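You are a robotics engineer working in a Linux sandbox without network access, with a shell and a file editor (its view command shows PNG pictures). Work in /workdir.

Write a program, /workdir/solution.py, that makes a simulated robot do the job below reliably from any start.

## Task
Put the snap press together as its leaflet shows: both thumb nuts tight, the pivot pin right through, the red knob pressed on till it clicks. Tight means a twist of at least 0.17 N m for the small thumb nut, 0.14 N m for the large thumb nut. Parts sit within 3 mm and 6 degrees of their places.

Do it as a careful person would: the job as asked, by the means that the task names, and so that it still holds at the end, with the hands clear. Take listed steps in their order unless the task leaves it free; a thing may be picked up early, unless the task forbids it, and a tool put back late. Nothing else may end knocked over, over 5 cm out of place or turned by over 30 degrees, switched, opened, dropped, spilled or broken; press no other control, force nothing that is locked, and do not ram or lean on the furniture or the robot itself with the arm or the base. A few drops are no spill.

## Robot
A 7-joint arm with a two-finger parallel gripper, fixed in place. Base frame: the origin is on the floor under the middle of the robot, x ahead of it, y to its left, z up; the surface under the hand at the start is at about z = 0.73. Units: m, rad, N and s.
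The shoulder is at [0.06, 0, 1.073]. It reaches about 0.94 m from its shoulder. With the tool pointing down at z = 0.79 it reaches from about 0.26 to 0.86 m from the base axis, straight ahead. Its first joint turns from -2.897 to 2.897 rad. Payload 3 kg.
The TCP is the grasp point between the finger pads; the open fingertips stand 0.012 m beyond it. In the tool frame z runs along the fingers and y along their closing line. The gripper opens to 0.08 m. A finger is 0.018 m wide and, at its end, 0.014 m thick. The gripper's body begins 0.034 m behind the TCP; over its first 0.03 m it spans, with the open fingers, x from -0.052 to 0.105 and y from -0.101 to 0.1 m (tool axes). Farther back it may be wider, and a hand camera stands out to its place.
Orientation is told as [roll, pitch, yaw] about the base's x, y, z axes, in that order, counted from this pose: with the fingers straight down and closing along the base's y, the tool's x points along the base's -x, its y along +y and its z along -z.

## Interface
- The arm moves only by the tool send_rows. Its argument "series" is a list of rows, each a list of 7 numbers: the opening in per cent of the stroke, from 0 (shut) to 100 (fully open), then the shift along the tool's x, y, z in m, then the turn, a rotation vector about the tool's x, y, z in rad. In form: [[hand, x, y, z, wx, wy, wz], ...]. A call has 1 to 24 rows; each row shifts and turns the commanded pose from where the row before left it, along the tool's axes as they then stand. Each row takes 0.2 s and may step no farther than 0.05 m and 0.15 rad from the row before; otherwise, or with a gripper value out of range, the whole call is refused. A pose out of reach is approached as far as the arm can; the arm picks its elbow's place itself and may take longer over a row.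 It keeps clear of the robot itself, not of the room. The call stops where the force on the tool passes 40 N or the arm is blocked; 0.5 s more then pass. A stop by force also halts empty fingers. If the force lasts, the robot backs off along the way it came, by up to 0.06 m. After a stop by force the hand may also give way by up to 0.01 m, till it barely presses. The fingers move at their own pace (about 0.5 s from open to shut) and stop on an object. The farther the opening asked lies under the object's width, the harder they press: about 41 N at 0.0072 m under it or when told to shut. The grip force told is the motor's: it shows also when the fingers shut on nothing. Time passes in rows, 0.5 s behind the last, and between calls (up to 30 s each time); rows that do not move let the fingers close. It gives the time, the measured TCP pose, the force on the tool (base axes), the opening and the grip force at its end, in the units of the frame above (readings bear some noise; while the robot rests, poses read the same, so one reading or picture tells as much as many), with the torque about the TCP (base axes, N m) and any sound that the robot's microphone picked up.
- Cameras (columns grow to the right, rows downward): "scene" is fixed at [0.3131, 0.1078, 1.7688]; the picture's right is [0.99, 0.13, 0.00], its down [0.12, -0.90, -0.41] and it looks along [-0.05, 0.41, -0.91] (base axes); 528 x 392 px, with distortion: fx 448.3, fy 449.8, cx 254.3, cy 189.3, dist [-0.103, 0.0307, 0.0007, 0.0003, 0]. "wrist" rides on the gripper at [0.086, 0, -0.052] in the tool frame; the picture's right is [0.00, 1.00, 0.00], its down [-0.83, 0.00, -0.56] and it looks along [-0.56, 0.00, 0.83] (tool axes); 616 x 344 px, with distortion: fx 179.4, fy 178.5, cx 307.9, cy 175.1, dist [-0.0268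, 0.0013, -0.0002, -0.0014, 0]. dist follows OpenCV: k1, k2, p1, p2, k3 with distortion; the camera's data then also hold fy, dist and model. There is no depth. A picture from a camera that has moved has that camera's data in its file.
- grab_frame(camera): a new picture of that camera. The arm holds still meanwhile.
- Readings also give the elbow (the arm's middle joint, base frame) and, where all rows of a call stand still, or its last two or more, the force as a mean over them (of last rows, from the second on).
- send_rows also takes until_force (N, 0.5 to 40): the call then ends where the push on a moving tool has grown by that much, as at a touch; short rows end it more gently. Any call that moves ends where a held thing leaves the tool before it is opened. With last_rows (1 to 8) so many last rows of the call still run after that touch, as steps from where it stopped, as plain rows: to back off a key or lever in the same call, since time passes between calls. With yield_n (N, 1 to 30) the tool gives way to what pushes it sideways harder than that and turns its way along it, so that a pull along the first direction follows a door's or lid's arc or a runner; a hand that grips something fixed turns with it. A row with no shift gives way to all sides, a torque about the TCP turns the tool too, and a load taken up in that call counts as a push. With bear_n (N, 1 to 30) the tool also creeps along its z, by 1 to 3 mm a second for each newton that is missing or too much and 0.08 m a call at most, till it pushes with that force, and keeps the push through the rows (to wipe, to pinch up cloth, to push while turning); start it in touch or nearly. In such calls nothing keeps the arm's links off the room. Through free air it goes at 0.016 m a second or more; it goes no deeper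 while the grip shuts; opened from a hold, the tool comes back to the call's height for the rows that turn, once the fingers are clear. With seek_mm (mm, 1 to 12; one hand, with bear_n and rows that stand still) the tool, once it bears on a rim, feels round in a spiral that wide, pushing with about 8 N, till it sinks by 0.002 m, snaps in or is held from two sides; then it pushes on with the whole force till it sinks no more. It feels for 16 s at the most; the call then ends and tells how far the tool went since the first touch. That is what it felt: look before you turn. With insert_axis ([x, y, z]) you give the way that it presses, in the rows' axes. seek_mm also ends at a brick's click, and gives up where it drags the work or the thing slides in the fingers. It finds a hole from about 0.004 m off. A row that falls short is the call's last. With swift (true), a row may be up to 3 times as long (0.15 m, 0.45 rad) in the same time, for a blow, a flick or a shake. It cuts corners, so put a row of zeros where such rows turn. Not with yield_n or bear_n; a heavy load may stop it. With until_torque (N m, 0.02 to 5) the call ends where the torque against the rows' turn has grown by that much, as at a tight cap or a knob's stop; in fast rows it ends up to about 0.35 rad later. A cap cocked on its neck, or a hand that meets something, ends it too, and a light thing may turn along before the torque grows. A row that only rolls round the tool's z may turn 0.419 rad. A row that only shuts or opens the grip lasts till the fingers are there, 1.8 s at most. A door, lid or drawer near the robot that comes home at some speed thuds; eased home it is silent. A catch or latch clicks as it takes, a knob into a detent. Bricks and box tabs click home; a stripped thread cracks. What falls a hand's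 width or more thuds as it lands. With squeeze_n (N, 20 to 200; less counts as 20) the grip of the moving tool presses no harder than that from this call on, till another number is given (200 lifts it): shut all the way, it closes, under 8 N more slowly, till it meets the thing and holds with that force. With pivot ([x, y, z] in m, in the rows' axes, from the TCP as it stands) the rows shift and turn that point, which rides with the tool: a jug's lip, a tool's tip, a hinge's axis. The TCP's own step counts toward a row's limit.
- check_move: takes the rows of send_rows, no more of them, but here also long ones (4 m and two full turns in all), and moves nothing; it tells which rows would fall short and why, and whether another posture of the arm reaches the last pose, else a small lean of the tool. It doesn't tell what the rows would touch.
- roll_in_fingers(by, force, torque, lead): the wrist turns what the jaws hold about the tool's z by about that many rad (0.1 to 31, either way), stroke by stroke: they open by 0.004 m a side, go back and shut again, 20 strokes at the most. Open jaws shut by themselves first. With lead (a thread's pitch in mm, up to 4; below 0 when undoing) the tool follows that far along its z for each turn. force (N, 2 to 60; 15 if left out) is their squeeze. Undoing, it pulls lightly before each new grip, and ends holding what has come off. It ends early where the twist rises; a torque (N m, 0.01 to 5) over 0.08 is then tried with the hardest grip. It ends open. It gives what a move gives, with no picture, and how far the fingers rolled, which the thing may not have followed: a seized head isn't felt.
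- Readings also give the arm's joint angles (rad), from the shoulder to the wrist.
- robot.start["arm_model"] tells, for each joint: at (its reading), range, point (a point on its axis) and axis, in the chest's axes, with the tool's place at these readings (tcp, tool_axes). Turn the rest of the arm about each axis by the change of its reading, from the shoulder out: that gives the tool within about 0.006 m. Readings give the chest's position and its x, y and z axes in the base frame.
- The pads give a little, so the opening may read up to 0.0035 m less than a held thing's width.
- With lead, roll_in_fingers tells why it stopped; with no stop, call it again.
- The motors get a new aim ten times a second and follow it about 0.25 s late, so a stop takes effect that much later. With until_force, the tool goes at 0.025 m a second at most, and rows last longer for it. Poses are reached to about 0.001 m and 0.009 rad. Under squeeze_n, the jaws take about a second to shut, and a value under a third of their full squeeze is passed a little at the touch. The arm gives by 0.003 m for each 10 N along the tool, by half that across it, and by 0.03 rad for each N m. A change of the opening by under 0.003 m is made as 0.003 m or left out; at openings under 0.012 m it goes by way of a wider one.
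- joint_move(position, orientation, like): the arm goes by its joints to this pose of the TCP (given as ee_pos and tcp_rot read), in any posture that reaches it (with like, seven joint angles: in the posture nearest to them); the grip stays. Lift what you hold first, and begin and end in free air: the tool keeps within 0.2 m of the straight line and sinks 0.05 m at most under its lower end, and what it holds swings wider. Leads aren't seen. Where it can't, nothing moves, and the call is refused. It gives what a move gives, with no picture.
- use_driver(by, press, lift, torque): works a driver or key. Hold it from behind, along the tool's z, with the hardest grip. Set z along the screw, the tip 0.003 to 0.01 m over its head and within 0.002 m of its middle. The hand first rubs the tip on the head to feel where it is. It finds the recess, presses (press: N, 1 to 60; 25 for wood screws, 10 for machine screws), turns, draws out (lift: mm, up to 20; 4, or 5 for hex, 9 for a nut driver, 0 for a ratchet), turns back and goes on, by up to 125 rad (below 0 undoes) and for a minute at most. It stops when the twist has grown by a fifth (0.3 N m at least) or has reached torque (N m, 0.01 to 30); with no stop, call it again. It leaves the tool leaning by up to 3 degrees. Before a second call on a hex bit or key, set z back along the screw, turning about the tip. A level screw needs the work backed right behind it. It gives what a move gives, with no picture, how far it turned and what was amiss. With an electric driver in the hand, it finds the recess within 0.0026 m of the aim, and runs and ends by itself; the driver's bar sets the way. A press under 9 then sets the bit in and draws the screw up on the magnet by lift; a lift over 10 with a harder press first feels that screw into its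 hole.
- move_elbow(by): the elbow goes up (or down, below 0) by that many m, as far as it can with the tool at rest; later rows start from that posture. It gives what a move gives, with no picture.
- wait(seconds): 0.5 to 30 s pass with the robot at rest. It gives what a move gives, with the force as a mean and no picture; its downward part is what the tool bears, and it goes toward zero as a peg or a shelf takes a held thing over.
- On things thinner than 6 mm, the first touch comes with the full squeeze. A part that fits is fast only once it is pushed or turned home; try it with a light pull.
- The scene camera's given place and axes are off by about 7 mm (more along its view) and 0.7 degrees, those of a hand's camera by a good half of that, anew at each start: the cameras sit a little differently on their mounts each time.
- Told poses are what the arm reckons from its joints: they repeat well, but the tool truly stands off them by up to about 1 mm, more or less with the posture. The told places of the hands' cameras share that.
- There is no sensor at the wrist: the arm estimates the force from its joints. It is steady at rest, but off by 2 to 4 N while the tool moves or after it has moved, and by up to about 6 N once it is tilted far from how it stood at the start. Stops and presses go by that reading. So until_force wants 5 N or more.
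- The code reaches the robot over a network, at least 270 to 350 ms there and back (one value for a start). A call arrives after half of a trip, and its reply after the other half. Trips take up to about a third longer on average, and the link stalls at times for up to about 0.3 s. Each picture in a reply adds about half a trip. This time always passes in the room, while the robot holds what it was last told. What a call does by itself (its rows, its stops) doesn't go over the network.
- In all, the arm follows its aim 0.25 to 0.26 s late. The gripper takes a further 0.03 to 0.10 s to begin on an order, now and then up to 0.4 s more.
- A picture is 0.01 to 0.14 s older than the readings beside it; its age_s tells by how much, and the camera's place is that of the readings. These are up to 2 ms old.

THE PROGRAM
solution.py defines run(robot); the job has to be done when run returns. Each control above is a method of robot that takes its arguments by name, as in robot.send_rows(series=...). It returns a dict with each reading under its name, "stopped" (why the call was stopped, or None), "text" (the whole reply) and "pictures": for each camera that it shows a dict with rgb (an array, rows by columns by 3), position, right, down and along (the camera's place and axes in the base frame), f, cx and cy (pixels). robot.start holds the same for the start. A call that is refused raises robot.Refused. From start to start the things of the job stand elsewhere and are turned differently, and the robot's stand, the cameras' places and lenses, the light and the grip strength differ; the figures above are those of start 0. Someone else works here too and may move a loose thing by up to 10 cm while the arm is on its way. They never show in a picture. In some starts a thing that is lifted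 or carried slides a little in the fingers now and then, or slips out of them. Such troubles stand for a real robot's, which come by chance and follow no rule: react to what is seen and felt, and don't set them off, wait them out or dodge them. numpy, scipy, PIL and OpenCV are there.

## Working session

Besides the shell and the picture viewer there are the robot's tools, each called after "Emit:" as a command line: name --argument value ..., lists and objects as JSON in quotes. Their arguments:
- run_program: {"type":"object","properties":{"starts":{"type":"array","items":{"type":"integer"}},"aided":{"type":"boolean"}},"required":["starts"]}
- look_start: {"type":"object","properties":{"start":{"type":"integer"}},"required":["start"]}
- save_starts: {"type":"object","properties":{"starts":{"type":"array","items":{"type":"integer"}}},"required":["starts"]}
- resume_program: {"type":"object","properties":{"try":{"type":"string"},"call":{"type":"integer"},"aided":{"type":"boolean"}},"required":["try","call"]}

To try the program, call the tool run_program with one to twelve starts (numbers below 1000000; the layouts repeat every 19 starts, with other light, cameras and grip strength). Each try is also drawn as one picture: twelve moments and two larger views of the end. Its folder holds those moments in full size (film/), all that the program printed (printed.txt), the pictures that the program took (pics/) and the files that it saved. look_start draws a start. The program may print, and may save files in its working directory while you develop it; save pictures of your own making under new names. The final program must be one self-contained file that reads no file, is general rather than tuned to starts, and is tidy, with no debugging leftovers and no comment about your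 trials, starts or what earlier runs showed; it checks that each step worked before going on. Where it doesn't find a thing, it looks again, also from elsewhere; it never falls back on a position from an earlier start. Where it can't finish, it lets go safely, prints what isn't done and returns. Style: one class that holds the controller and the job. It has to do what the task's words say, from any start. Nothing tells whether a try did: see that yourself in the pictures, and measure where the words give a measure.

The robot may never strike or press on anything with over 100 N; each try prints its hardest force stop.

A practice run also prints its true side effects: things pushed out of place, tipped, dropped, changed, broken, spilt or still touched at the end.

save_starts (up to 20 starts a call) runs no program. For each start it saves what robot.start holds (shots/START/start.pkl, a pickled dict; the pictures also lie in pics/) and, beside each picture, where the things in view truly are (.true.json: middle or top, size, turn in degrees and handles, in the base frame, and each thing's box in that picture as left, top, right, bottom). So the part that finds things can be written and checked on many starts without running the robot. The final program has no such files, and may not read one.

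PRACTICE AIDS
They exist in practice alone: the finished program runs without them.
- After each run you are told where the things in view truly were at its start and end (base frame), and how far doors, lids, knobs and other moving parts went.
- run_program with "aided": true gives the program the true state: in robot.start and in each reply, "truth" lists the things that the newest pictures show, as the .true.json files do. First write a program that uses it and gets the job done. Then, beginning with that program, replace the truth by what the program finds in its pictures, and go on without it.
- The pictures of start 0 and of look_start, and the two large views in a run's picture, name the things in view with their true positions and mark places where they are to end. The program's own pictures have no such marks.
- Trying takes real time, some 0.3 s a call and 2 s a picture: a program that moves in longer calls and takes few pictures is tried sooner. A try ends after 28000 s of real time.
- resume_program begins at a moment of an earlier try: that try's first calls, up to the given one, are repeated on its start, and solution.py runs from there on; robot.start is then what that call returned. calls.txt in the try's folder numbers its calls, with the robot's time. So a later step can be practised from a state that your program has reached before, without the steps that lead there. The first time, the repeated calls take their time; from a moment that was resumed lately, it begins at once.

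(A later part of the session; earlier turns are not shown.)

```bash
cd /workdir && tail -3 /tmp/bash_jobs.1000/e3dbf7531a27/stdout | cut -c1-600; cat src/a_geo.py src/b_parts.py src/d_plan.py
```

```text
31 large thumb nut [  66. -181.] 64.0; 34 die holder [-167. -196.] 74.0; 35 large thumb nut [ -22. -191.] 51.0; 35 pivot pin [208.  45.] 162.0; 36 palm knob [ -21. -170.] 71.0; 38 return spring [152.  99.] 67.0; 41 return spring [-193.   55.] 81.0; 59 press lever [ 148. -112.] 1.0; 60 palm knob [ 202. -117.] 65.0; 68 return spring [  79. -118.] 69.0; 70 lower die [-222. -143.] 87.0; 78 pivot pin [ 291. -315.] 17.0; 79 return spring [-195.   54.] 61.0; 81 die holder [-19. 109.] 30.0; 85 large thumb nut [  87. -163.] 74.0; 92 lower die [ 59. -72.] 78.0; 92 press lever [157. 112.] 0.0; 2082 46 Co
"""Puts the snap press together as its leaflet shows.

Lengths are in m, except in the drawings of the parts, which are in mm. A pose is a 4 x 4 matrix.
The press frame has its origin on the bench under the ring seat, x along the lever, y toward the
hem guide and z up.
"""
from collections import Counter
from contextlib import suppress
from itertools import islice, product
from operator import itemgetter
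from types import SimpleNamespace

import cv2
import numpy as np
from scipy.ndimage import gaussian_filter, map_coordinates, maximum_filter
from scipy.spatial import ConvexHull, cKDTree
from scipy.spatial.transform import Rotation

MM = 1e-3
UP = np.array([0.0, 0.0, 1.0])
FINGERS_DOWN = np.diag([-1.0, 1.0, -1.0])
SHOULDER = np.array([0.06, 0.0, 1.073])


# ---------------------------------------------------------------- poses

def pose(place=(0, 0, 0), turn=(0, 0, 0)):
    """A pose from a place and a rotation vector or matrix."""
    out = np.eye(4)
    out[:3, :3] = turn if np.ndim(turn) == 2 else Rotation.from_rotvec(turn).as_matrix()
    out[:3, 3] = place
    return out


def flat(x, y, z, yaw=0.0):
    return pose((x, y, z), (0, 0, yaw))


def invert(frame):
    return pose(-frame[:3, :3].T @ frame[:3, 3], frame[:3, :3].T)


def apply(frame, points):
    return np.asarray(points) @ frame[:3, :3].T + frame[:3, 3]


def shifted(frame, by):
    return pose(frame[:3, 3] + by, frame[:3, :3])


def turn_of(frame):
    return Rotation.from_matrix(frame[:3, :3]).as_rotvec()


def length(vector):
    return np.linalg.norm(vector, axis=-1)


def dot(a, b):
    return (a * b).sum(-1)


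def unit(vector):
    return vector / (length(vector)[..., None] + 1e-12)


def wrapped(angle):
    return (angle + np.pi) % (2 * np.pi) - np.pi


def tool_pose(place, heading, lean=(0, 0, 0)):
    return pose(place, lean) @ flat(0, 0, 0, heading) @ pose(turn=FINGERS_DOWN)


# ---------------------------------------------------------------- shapes, drawn in mm

def box(xs, ys, zs):
    return np.array([(x, y, z) for x in xs for y in ys for z in zs], float)


def rounded_box(xs, ys, zs, radius):
    corners = box(xs, ys, zs)
    outward = np.sign(corners - corners.mean(0))
    bulges = unit(box((0, 1), (0, 1), (0, 1))[1:])
    return np.vstack([corners + outward * radius * (bulge - 1) for bulge in bulges])


def circle(radius, z, at=(0, 0), corners=24):
    angles = np.arange(corners) * 2 * np.pi / corners
    return np.c_[at[0] + radius * np.cos(angles), at[1] + radius * np.sin(angles), np.full(corners, z)]


def lathe(*profile, at=(0, 0)):
    """A round solid from (radius, z) pairs."""
    return np.vstack([circle(radius, z, at) for radius, z in profile])


def rectangle(xs, ys, z):
    return box(xs, ys, [z])[[0, 1, 3, 2]]


def along_y(points):
    return points[:, [0, 2, 1]]


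def thinned(points, cell):
    return points[np.unique((points / cell).round() @ [1, 1e4, 1e8], return_index=True)[1]]


def make_shape(coats, solids, rims=(), grain=2.0):
    """Convex solids with their colours, and the rims (loop, normal) of holes and marks on their faces.

    The shape holds the solids' planes and corners, a skin of points, and samples of all edges:
    point, tangent, the normals of the two faces, whether it is sharp, its solid and its length.
    """
    planes, corners, edges, skin = [], [], [], []
    for owner, points in enumerate(solids):
        hull = ConvexHull(points)
        normals = hull.equations[:, :3]
        planes.append(np.unique(hull.equations.round(5), axis=0) * [1, 1, 1, MM])
        corners.append(points[hull.vertices] * MM)
        for i, triangle in enumerate(hull.simplices):
            a, b, c = points[triangle]
            steps = 1 + int(length(points[triangle] - [b, c, a]).max() / grain)
            u, v = np.array(np.tril_indices(steps + 1))[..., None] / steps
            skin.append(a + u * (b - a) + v * (c - b))
            for opposite, j in enumerate(hull.neighbors[i]):
                bend = normals[i] @ normals[j]
                if j > i and bend < 0.99999:
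                    edges.append((*points[np.delete(triangle, opposite)], normals[i], normals[j], bend < 0.6, owner))
    for loop, normal in rims:
        edges += [(a, b, normal, normal, True, -1) for a, b in zip(loop, np.roll(loop, 1, 0))]
    samples = []
    for a, b, left, right, sharp, owner in edges:
        count = max(1, round(length(b - a) / 2))
        samples += [[*(a + share * (b - a)) * MM, *unit(b - a), *left, *right, sharp, owner, length(b - a) * MM / count]
                    for share in (np.arange(count) + 0.5) / count]
    samples = np.array(samples)
    for owner, faces in enumerate(planes):
        outside = (samples[:, :3] @ faces[:, :3].T + faces[:, 3]).max(1) > 1e-4
        samples = samples[outside | np.isin(samples[:, 13], (owner, -1))]
    every = np.vstack(corners)
    return SimpleNamespace(
        coats=np.resize(coats.split(), len(solids)), planes=planes, corners=corners, edges=samples,
        skin=thinned(np.vstack(skin), grain) * MM, middle=(every.min(0) + every.max(0)) / 2,
        radius=length(np.ptp(every, axis=0)) / 2)


def outside_by(shape, points):
    """For each solid of the shape, about how far the points (shape's frame) lie outside it."""
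    return np.array([(points @ faces[:, :3].T + faces[:, 3]).max(-1) for faces in shape.planes])


def hidden(shape, frame, eye, points):
    """Which of the points the shape hides from the eye."""
    eye, points = apply(invert(frame), eye), apply(invert(frame), points)
    out = np.zeros(len(points), bool)
    for faces, corners in zip(shape.planes, shape.corners):
        middle = corners.mean(0)
        near = length(np.cross(unit(points - eye), middle - eye)) < length(corners - middle).max()
        start = faces[:, :3] @ eye + faces[:, 3] + 1e-4
        end = points[near] @ faces[:, :3].T + faces[:, 3] + 1e-4
        cut = start / np.where(start == end, 1e-12, start - end)
        enters, leaves = np.where(start > end, cut, 0).max(1), np.where(start < end, cut, 1).min(1)
        out[near] |= np.maximum(enters, 0) < np.minimum(leaves, 1)
    return out


def drum(radius, low, high, bevel=0.0, at=(0, 0)):
    return lathe((radius - bevel, low), (radius, low + bevel), (radius, high - bevel), (radius - bevel, high), at=at)


def both_faces(loop, low, high, turn=lambda points: points):
    """The rims of a hole that goes through from one height to another."""
    return [(turn(loop + [0, 0, z]), turn(UP[None] * side)[0]) for z, side in ((low, -1), (high, 1))]


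# ---------------------------------------------------------------- the hand, the press and its parts

def grip(xs, ys, zs, axis=1, cost=0.0):
    """The holds on a block that the pads close on along an axis: (tool's pose, width, cost) each."""
    block, holds = box(xs, ys, zs) * MM, []
    middle = block.mean(0)
    for side, pitch in product((1, -1), np.radians(np.arange(0, 360, 5))):
        closing = side * np.eye(3)[axis]
        fingers = Rotation.from_rotvec(closing * pitch).apply(np.eye(3)[axis - 1])
        front = ((block - middle) @ fingers).min()
        holds += [(pose(middle + fingers * (front + depth * MM - FINGERTIP), np.c_[np.cross(closing, fingers), closing, fingers]),
                   np.ptp(block[:, axis]), cost + shallow)
                  for depth, shallow in GRIP_DEPTHS if depth < 9.5 - front / MM]
    return holds


def round_grip(radius, low, high, cost=0.0):
    holds = grip((0, 0), (-radius, radius), (low, high), 1, cost)
    return holds[:len(holds) // 2]


def with_holds(part, holds):
    """The part with these holds; "tipped" lists for each of the TIPS the holds that are pitched by that much more."""
    tools, widths, costs = map(np.array, zip(*holds))
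    keys = [((tools @ pose(turn=(0, tip, 0)))[:, :3] * [1, 1, 1, 20]).reshape(len(tools), -1) for tip in TIPS]
    tipped = cKDTree(keys[0]).query(keys)[1]
    return SimpleNamespace(**{**vars(part), 'holds': tools, 'widths': widths, 'costs': costs, 'tipped': tipped})


def make_part(name, shape, downs=((0, 0, -1),), round=False, holds=(), on=None, seat=(0, 0, 0), turn=(0, 0, 0),
              entry=0, out=(0, 0, 1), slack=2, hover=0, pitch=0, play=(0.0007, 0.0007, 0.0003, 0.002, 0.002, 0.008), mark=None):
    """A shape with the directions, in its own frame, on which it can rest; a round one is so about z.

    It belongs at the seat in the frame of the part that it goes on. It may first touch at the entry,
    so far out along its own direction "out", and a light push brings it within the slack of its seat,
    while it hovers so much over that. A nut has a pitch. The play tells how it may shift and turn there.
    Ends that look alike differ by a mark: the radii between which one has a step, its contrast, and whether that is the top.
    """
    rests = [pose(turn=Rotation.align_vectors([-UP], [down])[0].as_matrix()) for down in downs]
    part = SimpleNamespace(
        name=name, rests=rests, round=round, on=on, seat=pose(np.array(seat) * MM, turn), play=play, out=np.array(out), mark=mark,
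        entry=entry * MM, slack=slack * MM, hover=hover * MM, pitch=pitch * MM, **vars(shape))
    return with_holds(part, holds) if holds else part


FINGERTIP = 0.012
TIPS = np.radians([0, 5, -5, 10, -10, 15, -15])
GRIP_DEPTHS = (4, 1.6), (6, 0.7), (9, 0.25), (12, 0.05), (15, 0.0)
FINGER = make_shape('any', [box((-9, 9), (0, 15), (-6, 12)),
                            np.vstack([box((-9, 9), (7, 15), [-5]), box((-11, 11), (10, 27), (-25, -40))])])
PALM = make_shape('any', [np.vstack([box((-24, 24), (-102, 102), [-33]), box((-34, 34), (-102, 102), (-46, -104))])], grain=4)
WRIST = make_shape('any', [np.vstack([lathe((12, -30), (23, -45), (23, -75), at=(86, 0)), box([30], (-22, 22), (-60, -104))]),
                           lathe((45, -54), (54, -56), (54, -104), (48, -170)), drum(68, -290, -165)], grain=6)

ROUND_RESTS = (0, 0, -1), (1, 0, 0), (0, 0, 1)
THREADED = 0.0002, 0.0002, 0.003, 0.002, 0.002, 0.002
FLAT_RESTS = (0, 0, -1), (0, 1, 0), (0, -1, 0)
BASE = make_part('base', make_shape(
    'blue blue blue steel steel steel steel blue blue',
    [rounded_box((-150, 50), (-50, 80), (-2, 14), 3), rounded_box((-140.3, -47.1), (-20, 20), (5, 80), 3),
     drum(23.7, 10, 18.4), box((-123.8, -63.3), (-20.2, -19), (38, 60.5)),
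     np.vstack([box((-126, -104), (-11, 11), (79, 104.7)), box((-123.2, -106.8), (-8.2, 8.2), [107.5])]),
     lathe((4, 95), (4, 123.3), (2, 125.3), at=(-115, 0)), lathe((3, 10), (3, 39.5), (1, 41.5), at=(0, 56)),
     box((-19.8, -16), (38, 75), (10, 17)), box((16, 19.8), (38, 75), (10, 17))],
    [(circle(19.1, 18.4), UP)], grain=2.5))
LEAFLET = make_part('leaflet', make_shape(
    'any', [np.vstack([box((-280, 147), (148, 341), [0]), box((-280, 147), [294], [262])])], grain=4))
STAND = make_part('pin stand', make_shape(
    'any', [box((-73, 19), (-17, 43), (0, 10)), drum(13.5, 0, 46, at=(-50, 13)), box((-14, 14), (-17, 0), (0, 19)),
            box((-12, 12), (7, 12), (0, 32)), box((-12, 12), (28, 34), (0, 32))]))

HOLDER = make_part(
    'die holder', make_shape('black', [drum(18, 0, 18)], [(circle(7.4, 18), UP)]),
    ROUND_RESTS, True, round_grip(18, 0, 18), BASE, (0, 0, 14), entry=5, mark=(3, 12, 0.35, True))
DIE = make_part(
    'lower die', make_shape('brass', [drum(7, 0, 22, 1)]),
    ROUND_RESTS, True, round_grip(7, 8, 21) + round_grip(7, 1, 14, 0.5), HOLDER, (0, 0, 8.4), entry=10, slack=3,
    mark=(1, 5.5, 0.115, True))
GUIDE = make_part(
    'hem guide', make_shape('orange', [box((-26, 26), (-25.7, -18.3), (0, 25.7)), box((-15, 15), (-20, 16), (0, 12))],
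                            both_faces(circle(3.5, 0), 0, 12)),
    [(0, 0, -1), (0, -1, 0), (0, 0.371, 0.929), (0.952, 0.305, 0), (-0.952, 0.305, 0)], False,
    grip((-15, 15), (-6, 10), (0, 12), 0) + grip((-26, 26), (-25.7, -18.3), (8, 25.7), 0, 0.9)
    + grip((-8, 8), (-25.7, -18.3), (12, 25.7), 1, 0.7) + grip((-15, 15), (0, 16), (0, 12), 2), BASE, (0, 56, 14), entry=28)
SMALL_NUT = make_part(
    'small thumb nut', make_shape('brass', [drum(12.4, 4, 18), drum(7, 0, 5)], both_faces(circle(3.2, 0), 0, 18)),
    ROUND_RESTS, True, round_grip(12.4, 4, 18), BASE, (0, 56, 26), entry=16, slack=9.5, pitch=1.0,
    play=THREADED, mark=(5, 10, 0.14, False))
HEAD = make_part(
    'press head', make_shape(
        'blue', [box((-140, 18.5), (-18, 18), (0, 28)), box((-76, -47), (-18, -7.6), (20, 88)),
                 box((-76, -47), (7.6, 18), (20, 88)), box((-76, -70.5), (-18, 18), (20, 82)),
                 box((-76, -55.7), (-18, 18), (20, 66))],
        both_faces(circle(6.25, 0), 0, 28) + both_faces(rectangle((-126.2, -103.8), (-11.2, 11.2), 0), 0, 28)
        + both_faces(circle(4.3, 0, (-60, 77)), -18, 18, along_y)),
    FLAT_RESTS, False, grip((-70, -52), (-18, 18), (70, 88)) + grip((-76, -47), (-9, 9), (70, 88), 0, 0.6)
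    + grip((-76, -47), (-18, 18), (40, 42), 0, 1.0),
    BASE, (0, 0, 80), entry=46, slack=4, play=(0.0002, 0.0005, 0.0001, 0.001, 0.001, 0.008))
LARGE_NUT = make_part(
    'large thumb nut', make_shape('green', [drum(16.8, 4, 18), drum(10, 0, 5)], both_faces(circle(4, 0), 0, 18)),
    ROUND_RESTS, True, round_grip(16.8, 4, 18), HEAD, (-115, 0, 28), entry=18, slack=10.5, pitch=1.5,
    play=THREADED, mark=(6, 13, 0.13, False))
SPRING = make_part(
    'return spring', make_shape('steel', [drum(9.3, 0, 25.8, 0.6)], both_faces(circle(7.4, 0), 0, 25.8)),
    ROUND_RESTS[:2], True, round_grip(9.3, 6, 25.8), HEAD, (0, 0, 28), entry=4, slack=12)
RAM = make_part(
    'press ram', make_shape('steel mirror', [drum(11, 72, 84), lathe((5, 0), (6, 1), (6, 74))]),
    [(0, 0, -1), (0.9975, 0, -0.07), (0, 0, 1)], True,
    round_grip(11, 72, 84) + round_grip(6, 44, 60, 0.5) + round_grip(6, 26, 42, 1.0), HEAD, (0, 0, -18), entry=72, slack=4)
LEVER = make_part(
    'press lever', make_shape(
        'black black steel',
        [np.vstack([along_y(drum(10, -7, 7, at=(0, 10))), box([75], (-7, 7), [0]), box([88], (-7, 7), (13, 20))]),
         box((80, 160), (-7, 7), (13, 20)), drum(4, 15, 30.5, at=(148, 0))],
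        both_faces(circle(4.25, 0, (0, 10)), -7, 7, along_y)),
    FLAT_RESTS, False, grip((50, 66), (-7, 7), (0, 20)) + grip((28, 44), (-7, 7), (0, 20), 1, 0.6)
    + grip((82, 98), (-7, 7), (13, 20), 1, 0.8) + grip((50, 66), (-7, 7), (0, 20), 2), HEAD, (-60, 0, 67), (0, 0.03, 0),
    entry=23, out=(1, 0, 0), hover=4, play=(0.0007, 0.0015, 0.0015, 0.02, 0.02, 0.015))
PIN = make_part(
    'pivot pin', make_shape('brass steel', [drum(10, -17.5, 0, 1), lathe((3.7, -1), (3.7, 41), (1.5, 44))]),
    [(1, 0, 0), (0, 0, -1)], True, round_grip(10, -17.5, -7.5) + round_grip(3.7, 6, 20, 1.0), HEAD, (-60, -18, 77), (-np.pi / 2, 0, 0),
    entry=44, out=(0, 0, -1), slack=5)
KNOB = make_part(
    'palm knob', make_shape('red', [drum(12.7, 0, 16), lathe((16.8, 14.6), (16.8, 22.1), (15.8, 24.5), (13.6, 25.5))]),
    [*ROUND_RESTS, (0.963, 0, -0.27)], True, round_grip(16.8, 14.6, 22.1), LEVER, (148, 0, 20), entry=10.5, slack=6)

ROLLED = {HEAD.name: with_holds(HEAD, grip((-76, -47), (-9, 9), (70, 88), 0)),
          LEVER.name: with_holds(LEVER, grip((144, 152), (-1.5, 1.5), (31.5, 32.5), 0, -0.9))}
LEAFLET_ORDER = HOLDER, DIE, GUIDE, SMALL_NUT, HEAD, LARGE_NUT, SPRING, RAM, LEVER, PIN, KNOB
SEARCH_ORDER = HEAD, GUIDE, LARGE_NUT, KNOB, LEVER, HOLDER, PIN, SMALL_NUT, DIE, RAM, SPRING


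# ---------------------------------------------------------------- planning

GAP = 0.010
STROKE = 0.08
OUT_OF_REACH = 50.0
ROUGH_DEPTHS = (0.008, 0.003, 1.2), (0.012, 0.003, -0.2), (0.02, 0.007, -0.4)
ROUGH_LEANS = np.radians([*product([0], (-40, -30, -20, -10, 0, 15, 30)), *product((-20, 20), (-15, 0, 15))])
MARGINS = 0.002, 0.004, 0.008, 0.014
FINGER_POINTS = np.vstack([thinned(FINGER.skin, 0.005), *FINGER.corners])
BODY_POINTS = np.vstack([thinned(PALM.skin, 0.009), *PALM.corners, thinned(WRIST.skin[WRIST.skin[:, 2] > -0.07], 0.008),
                         thinned(WRIST.skin, 0.025)])
HAND_POINTS = np.float32(np.vstack([FINGER_POINTS, FINGER_POINTS * [1, -1, 1], BODY_POINTS]))
HAND_SIDES = np.float32(np.repeat([0.5, -0.5, 0], [len(FINGER_POINTS)] * 2 + [len(BODY_POINTS)]))
HAND_CORNERS = HAND_POINTS[ConvexHull(HAND_POINTS).vertices]
BOWL = 0.08 * np.vstack([[-UP]] + [circle(np.sin(angle), -np.cos(angle), corners=corners)
                                   for angle, corners in ((0.45, 7), (0.9, 12), (1.4, 15))])
SPINS = np.array([flat(0, 0, 0, angle) for angle in np.radians(np.arange(0, 360, 15))])


def hand_shapes(tool, opening):
    return [(PALM, tool)] + [(FINGER, tool @ flat(0, 0, 0, side) @ flat(0, opening / 2, 0)) for side in (0, np.pi)]


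def posture(tools):
    """With the elbow up: the wrist's centre, the forearm's direction and the way from the wrist to the tool's axis."""
    fingers = tools[..., :3, 2]
    flange = tools[..., :3, 3] - 0.207 * fingers - SHOULDER
    forearm = unit(flange * [1, 1, 0]) - UP / 2
    for _ in range(3):
        offset = unit(forearm - dot(forearm, fingers)[..., None] * fingers)
        wrist = flange - 0.088 * offset
        stretch = length(wrist)[..., None]
        dip = np.arccos(np.minimum((stretch ** 2 + 0.0476) / (0.7856 * stretch), 1)) + 0.21
        forearm = unit(wrist) * np.cos(dip) + unit(np.cross(wrist, np.cross(wrist, UP))) * np.sin(dip)
    return wrist + SHOULDER, forearm, offset


def wrist_roll(tools):
    """How far the last joint is from the middle of its range, counted like a heading."""
    offset, camera_side = posture(tools)[2], tools[..., :3, 0]
    return wrapped(np.arctan2(dot(np.cross(offset, camera_side), tools[..., :3, 2]), -dot(offset, camera_side)) - np.pi / 4)


def strain(tools):
    """A cost that grows as the arm nears the end of its reach or of its wrist's ranges."""
    wrist, forearm, _ = posture(tools)
    stretch, roll = length(wrist - SHOULDER), abs(wrist_roll(tools))
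    bend = np.arccos(np.clip(dot(forearm, tools[..., :3, 2]), -1, 1))
    backward = dot(np.cross(unit(np.cross(wrist - SHOULDER, UP)), forearm), tools[..., :3, 2])
    nearness = np.maximum([(stretch - 0.685) / 0.032, (0.3 - stretch) / 0.07, (roll - 2.3) / 0.42, (0.55 - bend) / 0.35,
                           (backward + 0.1) / 0.3], 0)
    return np.where(nearness > 1, OUT_OF_REACH, nearness ** 2 + 2 * nearness ** 8).sum(0) + 0.01 * roll


def tool_angles(tool):
    """The tool's lean (a level rotation vector) and its heading, counted on through the wrist's range."""
    axis = np.cross(tool[:3, 2], UP)
    lean = unit(axis) * np.arctan2(length(axis), -tool[2, 2])
    level = pose(turn=-lean)[:3, :3] @ tool[:3, :3] @ FINGERS_DOWN
    about = np.arctan2(tool[1, 3], tool[0, 3]) + np.pi / 4 + wrist_roll(tool)
    return lean, about + wrapped(np.arctan2(level[1, 0], level[0, 0]) - about)


def between(start, end, step, turn=0.14):
    """The tool's poses on the way, so far apart at the most; the heading keeps within the wrist's range."""
    (lean, heading), (last_lean, last_heading) = tool_angles(start), tool_angles(end)
    shift = end[:3, 3] - start[:3, 3]
    count = 1 + int(max(length(shift) / step, (abs(last_heading - heading) + length(last_lean - lean)) / turn))
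    return [tool_pose(start[:3, 3] + share * shift, heading + share * (last_heading - heading),
                      lean + share * (last_lean - lean)) for share in np.arange(1, count + 1) / count]


def arm_clouds(tools, openings):
    """Points all over the hand and under the wrist and the forearm, for each of these poses and openings."""
    tools = np.float32(tools)
    spread = HAND_SIDES[:, None] * (np.float32(openings)[..., None] * tools[:, :3, 1])[:, None]
    hand = HAND_POINTS @ tools[:, :3, :3].transpose(0, 2, 1) + tools[:, None, :3, 3] + spread
    wrist, forearm, offset = posture(tools)
    hinge = np.cross(offset, tools[:, :3, 2])
    centres = [wrist + 0.05 * offset, wrist + 0.06 * hinge, wrist - 0.06 * hinge] + [wrist - by * forearm for by in (0, 0.08, 0.16)]
    return np.hstack([hand] + [np.float32(centre[:, None] + BOWL) for centre in centres])


def make_relief(points, ground, margins):
    """For each sideways margin, a map of the heights of the points on the ground."""
    cell = margins[0] / 2
    rim = round(margins[-1] / cell) + 2
    low = points[:, :2].min(0) - rim * cell
    cells = np.round((points[:, :2] - low) / cell).astype(int)
    maps = [np.full(cells.max(0) + rim + 1, ground, np.float32)]
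    np.maximum.at(maps[0], tuple(cells.T), np.float32(points[:, 2]))
    for more in np.diff([0, *margins]):
        maps.append(cv2.dilate(maps[-1], cv2.getStructuringElement(cv2.MORPH_ELLIPSE, (2 * round(more / cell) + 1,) * 2)))
    return SimpleNamespace(low=np.float32(low - cell / 2), cell=cell, ground=ground, maps=maps[1:])


def headroom(clouds, relief):
    """For each of the relief's margins, how far each cloud of points stands over it."""
    size = relief.maps[0].shape
    rows, columns = (((clouds[..., i] - relief.low[i]) / relief.cell).astype(np.int32).clip(0, size[i] - 1) for i in (0, 1))
    index = rows * size[1] + columns
    return np.array([(clouds[..., 2] - heights.take(index)).min(1) for heights in relief.maps])


def station(part, frame, room):
    """For each hold of the part at this pose, the best pose of the tool, coming from above, and its cost.

    The room has a relief, walls and shunned poses. Only poses that may be the best are tested against it.
    """
    tools = (frame @ (SPINS if part.round else SPINS[:1]))[None] @ part.holds[:, None]
    lean = np.arccos(np.clip(-tools[..., 2, 2], -1, 1))
    costs = (lean / 0.5) ** 2 + (tools[..., 2, 1] / 0.2) ** 2 + OUT_OF_REACH * (lean > 1.15)
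    for other in room.shunned:
        costs += 2 * np.exp(-((tools - other)[..., :3, :] ** 2).sum(-2) @ [2, 2, 2, 400])
    likely = tools[costs < 8]
    grounded = (likely[:, 2, :3] @ HAND_CORNERS.T).min(1) + likely[:, 2, 3] < room.ground
    costs[costs < 8] += strain(likely) + OUT_OF_REACH * grounded
    costs[costs >= 8] = OUT_OF_REACH
    untested, own = costs < 8, make_relief(apply(frame, part.skin), room.ground, MARGINS[:1])
    while True:
        best = np.arange(len(costs)), costs.argmin(1)
        batch = tuple(index[untested[best]][:100] for index in best)
        if not len(batch[0]):
            return SimpleNamespace(frame=frame, tools=tools[best], costs=costs[best])
        clouds = arm_clouds(tools[batch], part.widths[batch[0]] + GAP)
        rooms = headroom(clouds, room)
        walled = (clouds[:, ::3] @ room.walls[:3] + room.walls[3]).min((1, 2)) < 0.03
        blocked = walled | (np.minimum(rooms[0], headroom(clouds, own)[0]) < 0.0007)
        costs[batch] += OUT_OF_REACH * blocked + [0.8, 0.4, 0.15] @ np.clip(1 - rooms[1:] / 0.003, 0, 1)
        untested[batch] = False


def carry(part, start, end, tips=1):
    """The best way to take the part from one station to another in one hold; it may arrive at so many of the TIPS."""
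    costs = part.costs + start.costs + end.costs[part.tipped[:tips]] + (TIPS[:tips, None] / 0.13) ** 2
    tip, best = np.unravel_index(costs.argmin(), costs.shape)
    hold = invert(start.frame) @ start.tools[best]
    return SimpleNamespace(cost=costs[tip, best], hold=hold, width=part.widths[best],
                           goal=end.tools[part.tipped[tip, best]] @ invert(hold))


def best_stop(part, start, stops, onward, tips=len(TIPS)):
    """The best way to one of the stations on the bench, given what the way on from each of them costs."""
    routes = [carry(part, start, stop, tips) for stop in stops]
    for route, more in zip(routes, onward):
        route.cost += more
    return min(routes, key=lambda route: route.cost)


def roughly_held(part, frame):
    """The part with holds all round its bulk, as it lies; they cost more far from its middle or with a pad's rim on a slope."""
    skin, holds = apply(frame, part.skin[::1 + len(part.skin) // 2000]), []
    middle, lengthwise = skin.mean(0), np.linalg.eigh(np.cov(skin[:, :2].T))[1][:, 1]
    for heading, (roll, pitch) in product(np.arctan2(*lengthwise[::-1]) + np.radians(np.arange(0, 360, 15)), ROUGH_LEANS):
        tool = tool_pose(middle, heading) @ pose(turn=(roll, 0, 0)) @ pose(turn=(0, pitch, 0))
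        points = apply(invert(tool), skin)
        for aside, (depth, past_middle, shallow) in product(np.linspace(-0.9, 0.9, 13) * part.radius, ROUGH_DEPTHS):
            slab = points[abs(points[:, 0] - aside) < 0.009]
            tip = min(slab[:, 2].min() + depth, slab[:, 2].mean() + past_middle) if len(slab) > 20 else -np.inf
            across, inner = (slab[(abs(slab[:, 0] - aside) < 0.009 - rim) & (slab[:, 2] < tip - rim), 1] for rim in (0, 0.003))
            if len(inner) and np.ptp(across) < STROKE - GAP:
                hold = tool @ flat(aside, (across.min() + across.max()) / 2, tip - FINGERTIP)
                overhang = (middle - apply(hold, FINGERTIP * UP))[:2]
                leverage = (0.55 * length(overhang) + 1.5 * abs(overhang @ tool[:2, 1])) / depth
                slope = max(np.ptp(across) - np.ptp(inner) - 0.001, 0)
                holds.append((invert(frame) @ hold, np.ptp(across), 70 * np.ptp(across) + 2000 * slope + leverage + shallow))
    rough = with_holds(part, holds)
    rough.round = False
    return rough


def dragging(part, start, room):
    """The best way to drag the part straight over the bench from a station to where it can be held better, if any."""
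    skin, routes = apply(start.frame, thinned(part.skin, 0.004)), []
    for far, bearing in product((0.04, 0.06, 0.08, 0.12), np.radians(np.arange(0, 360, 15))):
        shift = far * flat(0, 0, 0, bearing)[:3, 0]
        steps = np.linspace(0.1, 1, 10)[:, None, None] * shift + 0.001 * UP
        rooms = headroom(skin + steps, room)
        if min(rooms[0].min(), rooms[2, 3:].min()) > 0:
            end = station(part, shifted(start.frame, shift), room)
            route, gain = carry(part, start, end), (part.costs + start.costs).min() - (part.costs + end.costs).min()
            hand = arm_clouds([start.frame @ route.hold], route.width + GAP)
            if gain > 0.5 and route.cost < OUT_OF_REACH and headroom(hand + steps, room)[0].min() > 0:
                routes.append((0.3 * route.cost - gain, route))
    return min(routes, key=first, default=(0, None))[1]


def peered_at(part):
    """The round part with poses of the open hand, as holds, from which the camera sees its top; near ones cost less."""
    top = part.skin[:, 2].max()
    return with_holds(part, [(tool_pose((0.086 - 0.6 * away, 0, top + 0.8 * away - 0.052), 0), STROKE - GAP, 60 * away)
                             for away in np.arange(0.06, 0.2, 0.01)])


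def rolling_over(part, frame):
    """The poses of a part as it rolls about its lower edge, from its side till it would drop onto its foot."""
    side = np.sign(frame[2, 1])
    edge = frame @ flat(0, -side * part.skin[:, 1].max(), 0)
    return [edge @ pose(turn=(-side * angle, 0, 0)) @ invert(edge) @ frame for angle in np.linspace(0, 1.26, 19)]


def rolling(part, frame, room):
    """The best way to roll a long part onto its foot, if it lies on its side at this pose."""
    if part.name not in ROLLED or abs(frame[2, 1]) < 0.995:
        return SimpleNamespace(cost=OUT_OF_REACH)
    part = ROLLED[part.name]
    return carry(part, *(station(part, stage, room) for stage in rolling_over(part, frame)[::18]))


def widest_stroke(place, opening, room):
    """The pose at this place from which the hand can roll farthest clockwise, and how far."""
    step = 0.02
    tools = np.array([tool_pose(place, heading) for heading in np.arctan2(place[1], place[0]) + np.arange(3.2, -1.7, -step)])
    free = headroom(arm_clouds(tools, opening), room)[0] > 0.0005
    runs = np.cumsum(free) - np.maximum.accumulate(np.cumsum(free) * ~free)
    steps = min(runs.max() - 1, 140)
    return tools[runs.argmax() - (runs.max() + steps) // 2], steps * step
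```

```bash
cd /workdir && sed -n 1,360p src/e_job.py
```

```text
# ---------------------------------------------------------------- the job

BENCH = 0.73
PARKING = 2.5
SETBACKS, SAME_SETBACKS = 24, 6
TOO_FAR = 'out of reach'
YAWS = np.radians(np.arange(0, 360, 30))
NUT_HEIGHT = 0.018
SNUG, TIGHT = 0.26, 0.38
IN_STAND = 0.02
OVERTRAVEL = 0.012
COLUMN_TOP = -0.072, 0, 0.08
PLATE_TOP = -0.05, 0.015, 0.014
WORK_AREA = -0.05, -0.05, 0
BEHIND_PIN = 0, 0, -0.0265
WALLS = np.array([(1, 0, 0, 0.56), (0, -1, 0, 0.37)])
SURVEY = ((0.22, -0.2, 0.22, 0, 0.2), (-0.04, -0.2, 0.22, 0, 0.2), (-0.3, -0.2, 0.22, 0, 0.2),
          (-0.06, 0, 0.17, -1.3, 0), (-0.04, 0, 0.17, 0, 0), (-0.06, 0, 0.17, 1.57, 0),
          (-0.3, -0.08, 0.24, 2.9, -0.4), (-0.04, -0.08, 0.24, 2.9, -0.4), (0.22, -0.08, 0.24, 2.8, -0.4))


class PressBuilder:
    """Finds the parts with the cameras and fits them one by one. A setback is a RuntimeError."""

    def __init__(self, robot):
        self.robot = robot
        self.clicked = False
        self.take_in(robot.start)
        self.mount = invert(self.tool) @ make_view(robot.start['pictures']['wrist']).camera
        self.command, self.opening = self.tool, STROKE
        self.ground = BENCH
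        self.things, self.hints = {}, {}
        self.fitted, self.fastened, self.shunned, self.strayed = [BASE.name], [], [], set()
        self.clutter = np.zeros((0, 3))
        self.held = self.held_width = self.in_hand = self.origin = None

    # ------------------------------------------------------------ what is where

    def place_of(self, part):
        return self.things[part.name][1]

    def note(self, part, frame):
        self.things[part.name] = part, frame

    def lose(self, part, near, why):
        """Forgets where the part is, but for a hint, and gives the setback; the steps from its own on are to do again."""
        self.things.pop(part.name, None)
        self.hints[part.name] = near
        self.strayed.add(part.name)
        if part.name in self.fitted:
            del self.fitted[self.fitted.index(part.name):]
            self.fastened = [name for name in self.fastened if name in self.fitted]
        return RuntimeError(f'the {part.name} {why}')

    def others(self, *parts):
        return [(other, frame) for other, frame in self.things.values() if all(other is not part for part in parts)]

    def seat_of(self, part):
        return (self.place_of(part.on) if part.on.name in self.fitted else self.seat_of(part.on)) @ part.seat

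    def loose(self):
        return [part for part in LEAFLET_ORDER if part.name in self.things and part.name not in self.fitted]

    def is_due(self, part):
        return part is LEAFLET_ORDER[len(self.fitted) - 1]

    def is_seated(self, part):
        offset = invert(self.seat_of(part)) @ self.place_of(part)
        askew = 1 - offset[2, 2] if part.round else 3 - np.trace(offset[:3, :3])
        return self.is_due(part) and length(offset[:3, 3]) < part.slack and askew < 0.005

    def obstacles(self, *without):
        return np.vstack([self.clutter] + [apply(frame, part.skin) for part, frame in self.others(*without)])

    def room(self, obstacles):
        relief = make_relief(obstacles, self.ground, MARGINS)
        return SimpleNamespace(walls=(WALLS @ invert(self.place_of(BASE))).T, shunned=self.shunned, **vars(relief))

    # ------------------------------------------------------------ moving

    def take_in(self, reply):
        self.tool = pose(reply['ee_pos'], Rotation.from_euler('xyz', reply['tcp_rot']).as_matrix() @ FINGERS_DOWN)
        self.width, self.force = reply['width'], np.array(reply['contact_force'])
        self.clicked |= any(line.startswith('heard') and 'snap' in line for line in reply.get('text', '').splitlines())
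        return reply

    def follow(self, poses, openings=None, **options):
        """Takes the tool through the poses; tells why it stopped on the way, if it did."""
        hands = 100 * np.array(openings or [self.opening] * len(poses)) / STROKE
        for first in range(0, len(poses), 24):
            path = [self.command] + poses[first:first + 24]
            steps = [invert(before) @ after for before, after in zip(path, path[1:])]
            rows = [np.r_[hand, step[:3, 3], turn_of(step)].round(9).tolist() for hand, step in zip(hands[first:], steps)]
            reply = self.take_in(self.robot.send_rows(series=rows, **options))
            stopped = reply['stopped'] or (TOO_FAR if TOO_FAR in reply['text'] else None)
            self.command = self.tool if stopped or 'bear_n' in options else path[-1]
            self.check_hold()
            if stopped:
                return stopped
        return None

    def check_hold(self):
        if self.held and self.width < self.held_width - 0.003:
            part, self.held = self.held, None
            raise self.lose(part, apply(self.tool @ self.in_hand, part.middle), 'slipped out of the fingers')

    def set_fingers(self, opening):
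        self.opening = min(opening, STROKE)
        self.follow([self.command] * 3)

    def sail(self, poses):
        """Takes the tool through poses in free air; if it meets something, it backs off the way it came."""
        way = [self.command] + poses
        stopped = self.follow(poses)
        if stopped:
            self.shunned.append(poses[-1])
            reached = np.argmin([length((tool - self.tool)[:3].ravel() * np.tile([1, 1, 1, 5], 3)) for tool in way])
            self.follow(between(self.command, way[max(reached - 3, 0)], 0.015))
            raise RuntimeError(f'the way is blocked: {stopped}')

    def glide(self, target):
        self.sail(between(self.command, target, 0.015))

    def safe_heights(self, poses):
        """For each of these poses, the height of the tool at which the arm and its load clear all that may be near."""
        poses = np.array(poses)
        clouds = np.hstack([arm_clouds(poses, opening) for opening in (self.width, self.opening)])
        if self.held:
            load = apply(self.in_hand, thinned(self.held.skin, 0.006))
            clouds = np.hstack([clouds, [apply(tool, load) for tool in poses]])
        unsure = [apply(self.seat_of(part), part.skin) for part in LEAFLET_ORDER if part.name in self.strayed and self.is_due(part)]
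        relief = make_relief(np.vstack([self.obstacles(), *unsure, self.ground * UP]), self.ground + 0.015, (0.006, 0.018))
        return poses[:, 2, 3] - headroom(clouds, relief)[1] + 0.02

    def travel(self, target):
        """Goes to the target in one low arch over all that stands on the way."""
        way = [self.command] + between(self.command, target, 0.02)
        heights = np.maximum(self.safe_heights(way), [tool[2, 3] for tool in way])
        heights = np.minimum(np.maximum.accumulate(heights), np.maximum.accumulate(heights[::-1])[::-1])
        heights = (heights - 0.025 * abs(np.subtract.outer(*[range(len(way))] * 2))).max(1)
        arch = [shifted(tool, UP * (height - tool[2, 3])) for tool, height in zip(way, heights)]
        self.sail(between(self.command, arch[0], 0.025) + arch + arch[-1:] + between(arch[-1], target, 0.025))

    def advance(self, target, step, force, beyond=0.0):
        """Goes straight to the target, and so far beyond, till something is touched; gives the way left to it."""
        way = unit(target[:3, 3] - self.command[:3, 3])
        if self.follow(between(self.command, shifted(target, beyond * way), step), until_force=force) == TOO_FAR:
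            raise RuntimeError(f'the way is blocked: {TOO_FAR}')
        return (target[:3, 3] - self.tool[:3, 3]) @ way

    def nudge(self, by, step=0.015):
        self.follow(between(self.command, shifted(self.command, by), step))

    # ------------------------------------------------------------ looking

    def look(self):
        """A picture from the hand at rest; the reading also corrects the reckoned command."""
        self.take_in(self.robot.wait(seconds=0.5))
        self.check_hold()
        miss = invert(self.command) @ self.tool
        self.command = self.command @ pose(miss[:3, 3] / 2, turn_of(miss) / 2)
        view = make_view(self.robot.grab_frame(camera='wrist')['pictures']['wrist'])
        view.tool, view.camera, view.blockers = self.tool, self.tool @ self.mount, hand_shapes(self.tool, self.width)
        return view

    def look_from(self, tool):
        """A picture from this pose, or from as near to it as the hand can come."""
        self.opening = STROKE
        with suppress(RuntimeError):
            self.travel(shifted(tool, UP * max(0, self.safe_heights([tool])[0] - tool[2, 3])))
        return self.look()

    def look_over(self, press):
        heading = turn_of(press)[2] + np.pi / 2
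        return [self.look_from(tool_pose(apply(press, (x, y, z)), heading + turn, -lean * press[:3, 0]))
                for x, y, z, turn, lean in SURVEY]

    def look_round(self, spot):
        """Close pictures of a spot from three sides, from within reach and clear of the walls."""
        for wall in WALLS @ invert(self.place_of(BASE)):
            spot = spot + wall[:3] * max(0.18 - wall[:3] @ spot - wall[3], 0)
        offset = (spot - SHOULDER) * [1, 1, 0]
        above = np.append(SHOULDER[:2], self.ground + 0.14) + unit(offset) * np.clip(length(offset), 0.36, 0.72)
        return [self.look_from(tool_pose(above, np.arctan2(above[1], above[0]) + turn)) for turn in (-1.1, 0.9, 2.9)]

    def find_base(self):
        """The rough pose of the base, from the scene camera or else from the hand's camera."""
        scene = make_view(self.robot.grab_frame(camera='scene')['pictures']['scene'])
        merit, frame = search([scene], BASE, [], [(np.array([0.4, 0, BENCH]), 0.85)])
        for bearing in (0, 0.5, 1, -0.5, -1):
            if merit < LIKELY:
                ahead = flat(0, 0, BENCH, bearing)
                view = self.look_from(tool_pose(apply(ahead, (0.48, 0, 0.3)), bearing, -0.2 * ahead[:3, 1]))
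                merit, frame = search([view], BASE, [], [(apply(ahead, (0.65, 0, 0)), 0.3)])
        if merit < LIKELY:
            raise RuntimeError('the base of the press is not in sight')
        return frame

    def feel_height(self, press):
        """Touches the top of the column with the fingertips; gives how much higher it is than it looked."""
        touch = tool_pose(apply(press, COLUMN_TOP) + FINGERTIP * UP, turn_of(press)[2] + np.pi)
        self.opening = 0.012
        self.travel(shifted(touch, 0.07 * UP))
        self.advance(shifted(touch, 0.006 * UP), 0.005, 7)
        higher = self.advance(touch, 0.0007, 6, 0.008)
        self.nudge(0.07 * UP)
        return higher if abs(higher) < 0.006 else 0.0

    def measure_base(self, views, guess):
        """Fits the base, at the guess's height, and the camera's mount together; gives both and the support."""
        guess = flat(*guess[:3, 3], turn_of(guess)[2])

        def place(values):
            return guess @ pose(values[:3], values[3:6]), [view.tool @ self.mount @ pose(values[6:9], values[9:]) for view in views]

        values, support = fit_edges(views, BASE, place, [0.01, 0.01, 1e-5, 0.003, 0.003, 0.05] + [0.004] * 3 + [0.01] * 3,
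                                    reaches=(16, 12, 9, 6, 4, 3, 2, 1.5, 1.5))
        return place(values)[0], self.mount @ pose(values[6:9], values[9:]), support

    def survey(self):
        """Measures the base and the camera's mount, then looks for all the rest."""
        guess = self.find_base()
        views = self.look_over(guess)
        _, other = search(views, BASE, [], [(np.append(apply(guess, BASE.middle)[:2], BENCH), 0.2)])
        press, _, support = max((self.measure_base(views, shifted(frame, UP * (BENCH - frame[2, 3])))
                                 for frame in (guess, other) if frame is not None), key=lambda fit: fit[2])
        if support < 0.55:
            raise RuntimeError('the base of the press is not where it seemed to be')
        press, self.mount, _ = self.measure_base(views, shifted(press, UP * self.feel_height(press)))
        self.ground = press[2, 3] - 0.0005
        self.note(BASE, press)
        self.note(LEAFLET, max((fit_pose(views, LEAFLET, press @ flat(along, 0, 0), UNSURE, self.others(), (12, 8, 5, 3, 2))
                                for along in np.arange(-0.06, 0.17, 0.03)), key=itemgetter(1))[0])
        for part in SEARCH_ORDER:
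            self.spot(part, views, apply(press, WORK_AREA), 0.46, PROBABLE, SURE)
        self.clutter = strange_things(views, self.others(), np.append(apply(press, WORK_AREA)[:2], self.ground))
        self.explain_clutter()

    def explain_clutter(self):
        known = np.vstack([apply(frame, part.skin[::5]) for part, frame in self.others()])
        self.clutter = self.clutter[cKDTree(known[:, :2]).query(self.clutter[:, :2])[0] > 0.02]

    def spot(self, part, views, centre, span, needed, enough=np.inf):
        """Searches the views for the part round the centre and on the press; a doubtful find is only a hint."""
        centre, known = np.append(centre[:2], self.ground), self.others(part, part is PIN and STAND)
        areas = [(centre, span), (apply(self.place_of(BASE), PLATE_TOP), 0.1)]
        if part is PIN:
            areas.append((centre + IN_STAND * UP, span))
        merit, frame = search(views, part, known, areas, enough)
        if merit < enough:
            seats = [shifted(seat, seat[:3, :3] @ part.out * part.entry * share)
                     for seat in [self.seat_of(part)] for share in (0, 0.5) if self.is_due(part)]
            merit, frame = max((merit, frame), rummage(views, part, known, centre, min(span, 0.3), seats), key=first)
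        if merit >= needed:
            self.note(part, frame)
            if part is PIN and at_rest(part, frame, self.ground + IN_STAND) and abs(frame[2, 2]) < 0.1:
                self.note(STAND, flat(*frame[:2, 3], self.ground, np.arctan2(-frame[0, 2], frame[1, 2])))
        elif merit > 0:
            self.hints[part.name] = apply(frame, part.middle)

    def review(self, views, centre):
        """Forgets the loose parts near the centre that the views show to be gone."""
        for part in self.loose():
            frame, known = self.place_of(part), self.others(part)
            if length(frame[:3, 3] - centre) < 0.2 and colour_fit(views, [clues(view, part, known) for view in views], part, frame) < -0.1:
                self.lose(part, apply(frame, part.middle), 'has been moved')

    def find(self, part):
        """Looks for a missing part: from close by where there is a hint of it, and all over the bench."""
        views = []
        for close, needed in (True, PROBABLE), (False, PROBABLE), (True, LIKELY):
            centre = self.hints.pop(part.name, None) if close else apply(self.place_of(BASE), WORK_AREA)
            if centre is not None:
                views += self.look_round(centre) if close else self.look_over(self.place_of(BASE))
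                self.review(views, centre)
                self.spot(part, views, centre, 0.2 if close else 0.6, needed)
            if part.name in self.things:
                self.explain_clutter()
                return
        raise RuntimeError(f'the {part.name} is not in sight')

    def find_missing(self):
        while missing := [part for part in SEARCH_ORDER if part.name not in self.things]:
            self.find(missing[0])

    def track(self, part, views):
        """Corrects the pose of a loose part from close by."""
        frame, known = self.place_of(part), self.others(part)
        frame, support = fit_pose(views, part, frame, STANDING if frame[2, 2] > 0.998 else STILL, known, (4, 3, 2, 1.5, 1.5))
        if support + max(colour_fit(views[-1:], [clues(views[-1], part, known)], part, frame), -0.1) < 0.6:
            raise self.lose(part, apply(frame, part.middle), 'is not where it was')
        self.note(part, frame)
        return frame

    def register(self, view):
        """Shifts the view's camera till the base fits; gives the arm's error at this posture."""
        camera, press, known = view.camera, self.place_of(BASE), self.others(BASE)
        if self.held:
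            known.append((self.held, self.tool @ self.in_hand))
        return -fit_edges([view], BASE, lambda by: (press, [shifted(camera, by)]), (0.001, 0.001, 0.0004), known, (3, 2, 1.5))[0]

    def measure_hold(self, view):
        """Measures how the held part sits in the fingers, where it may have slid down."""
        slides = np.outer((-2.5, 0, 2.5, 5, 7.5, 10), -self.tool[2, :3])
        frame, _ = refit(view, self.held, self.tool @ self.in_hand, GRIPPED, slides, self.others(), self.tool[:3, :3], 0.02)
        self.in_hand = invert(self.tool) @ frame

    def aim(self, part, spin):
        """Measures the held part and its seat in one picture; gives the pose of the tool with the part there."""
        view = self.look()
        self.measure_hold(view)
        error, frame = self.register(view), self.place_of(part.on)
        if part.on is not BASE:
            known = self.others(part.on) + [(part, self.tool @ self.in_hand)]
            frame, _ = fit_pose([view], part.on, frame, part.on.play, known, (4, 3, 2, 1.5, 1.5), frame[:3, :3])
        return shifted(frame @ part.seat @ spin @ invert(self.in_hand), error + part.hover * UP)

    def look_beside(self, part):
        """A picture of the part's seat from the front of the press."""
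        return self.look_from(tool_pose(apply(self.seat_of(part), part.middle) + 0.05 * UP, turn_of(self.place_of(BASE))[2] + np.pi / 2))

    def inspect(self, part, view):
        """Checks that the part is on its seat; gives how far out it stands, and the arm's error."""
        seat, known = self.seat_of(part), self.others(part)
        error = self.register(view)
        if part.round:
            seat = seat @ flat(0, 0, 0, turn_of(invert(seat) @ self.place_of(part))[2])
        frame, support = refit(view, part, seat, part.play, np.outer((0, 2.5, 5, 7.5, 10), part.out), known, seat[:3, :3])
        if support + colour_fit([view], [clues(view, part, known)], part, frame) < 0.8:
            raise self.lose(part, seat[:3, 3], 'is not on its seat')
        self.note(part, frame)
        proud = (invert(seat) @ frame)[:3, 3] @ part.out
        if proud > part.slack + 0.002:
            raise self.lose(part, seat[:3, 3], 'stands out of its seat')
        return proud, error

    # ------------------------------------------------------------ handling

    def plan(self, part, *without):
        """The best way to take the part straight to its seat."""
        room = self.room(self.obstacles(part, *without))
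        return carry(part, station(part, self.place_of(part), room), station(part, self.seat_of(part), room))

    def free_spot(self, obstacles):
        """The roomiest bare place on the bench in front of the press, well within reach."""
        spots = apply(self.place_of(BASE), box(np.arange(-0.24, 0.3, 0.02), np.arange(-0.32, -0.13, 0.02), [0]))
        spots[:, 2] = self.ground
        space = cKDTree(thinned(obstacles * [1, 1, 0], 0.005)).query(spots * [1, 1, 0])[0]
        return spots[np.argmin(0.3 * abs(length((spots - SHOULDER)[:, :2]) - 0.56) - np.minimum(space, 0.13))]

    def parking(self, part, *without):
        """The best way to set the part down elsewhere; its cost includes the way on, by two more stops at the most."""
        obstacles = self.obstacles(part, *without)
        room, spot = self.room(obstacles), self.free_spot(obstacles)
        stops = [station(part, resting(part, rest, spot, yaw), room) for rest in part.rests[:3]
                 for yaw in (YAWS[:1] if part.round and abs(rest[2, 2]) > 0.99 else YAWS)]
        end = station(part, self.seat_of(part), room)
        onward = [min(carry(part, stop, end).cost, rolling(part, stop.frame, room).cost,
```

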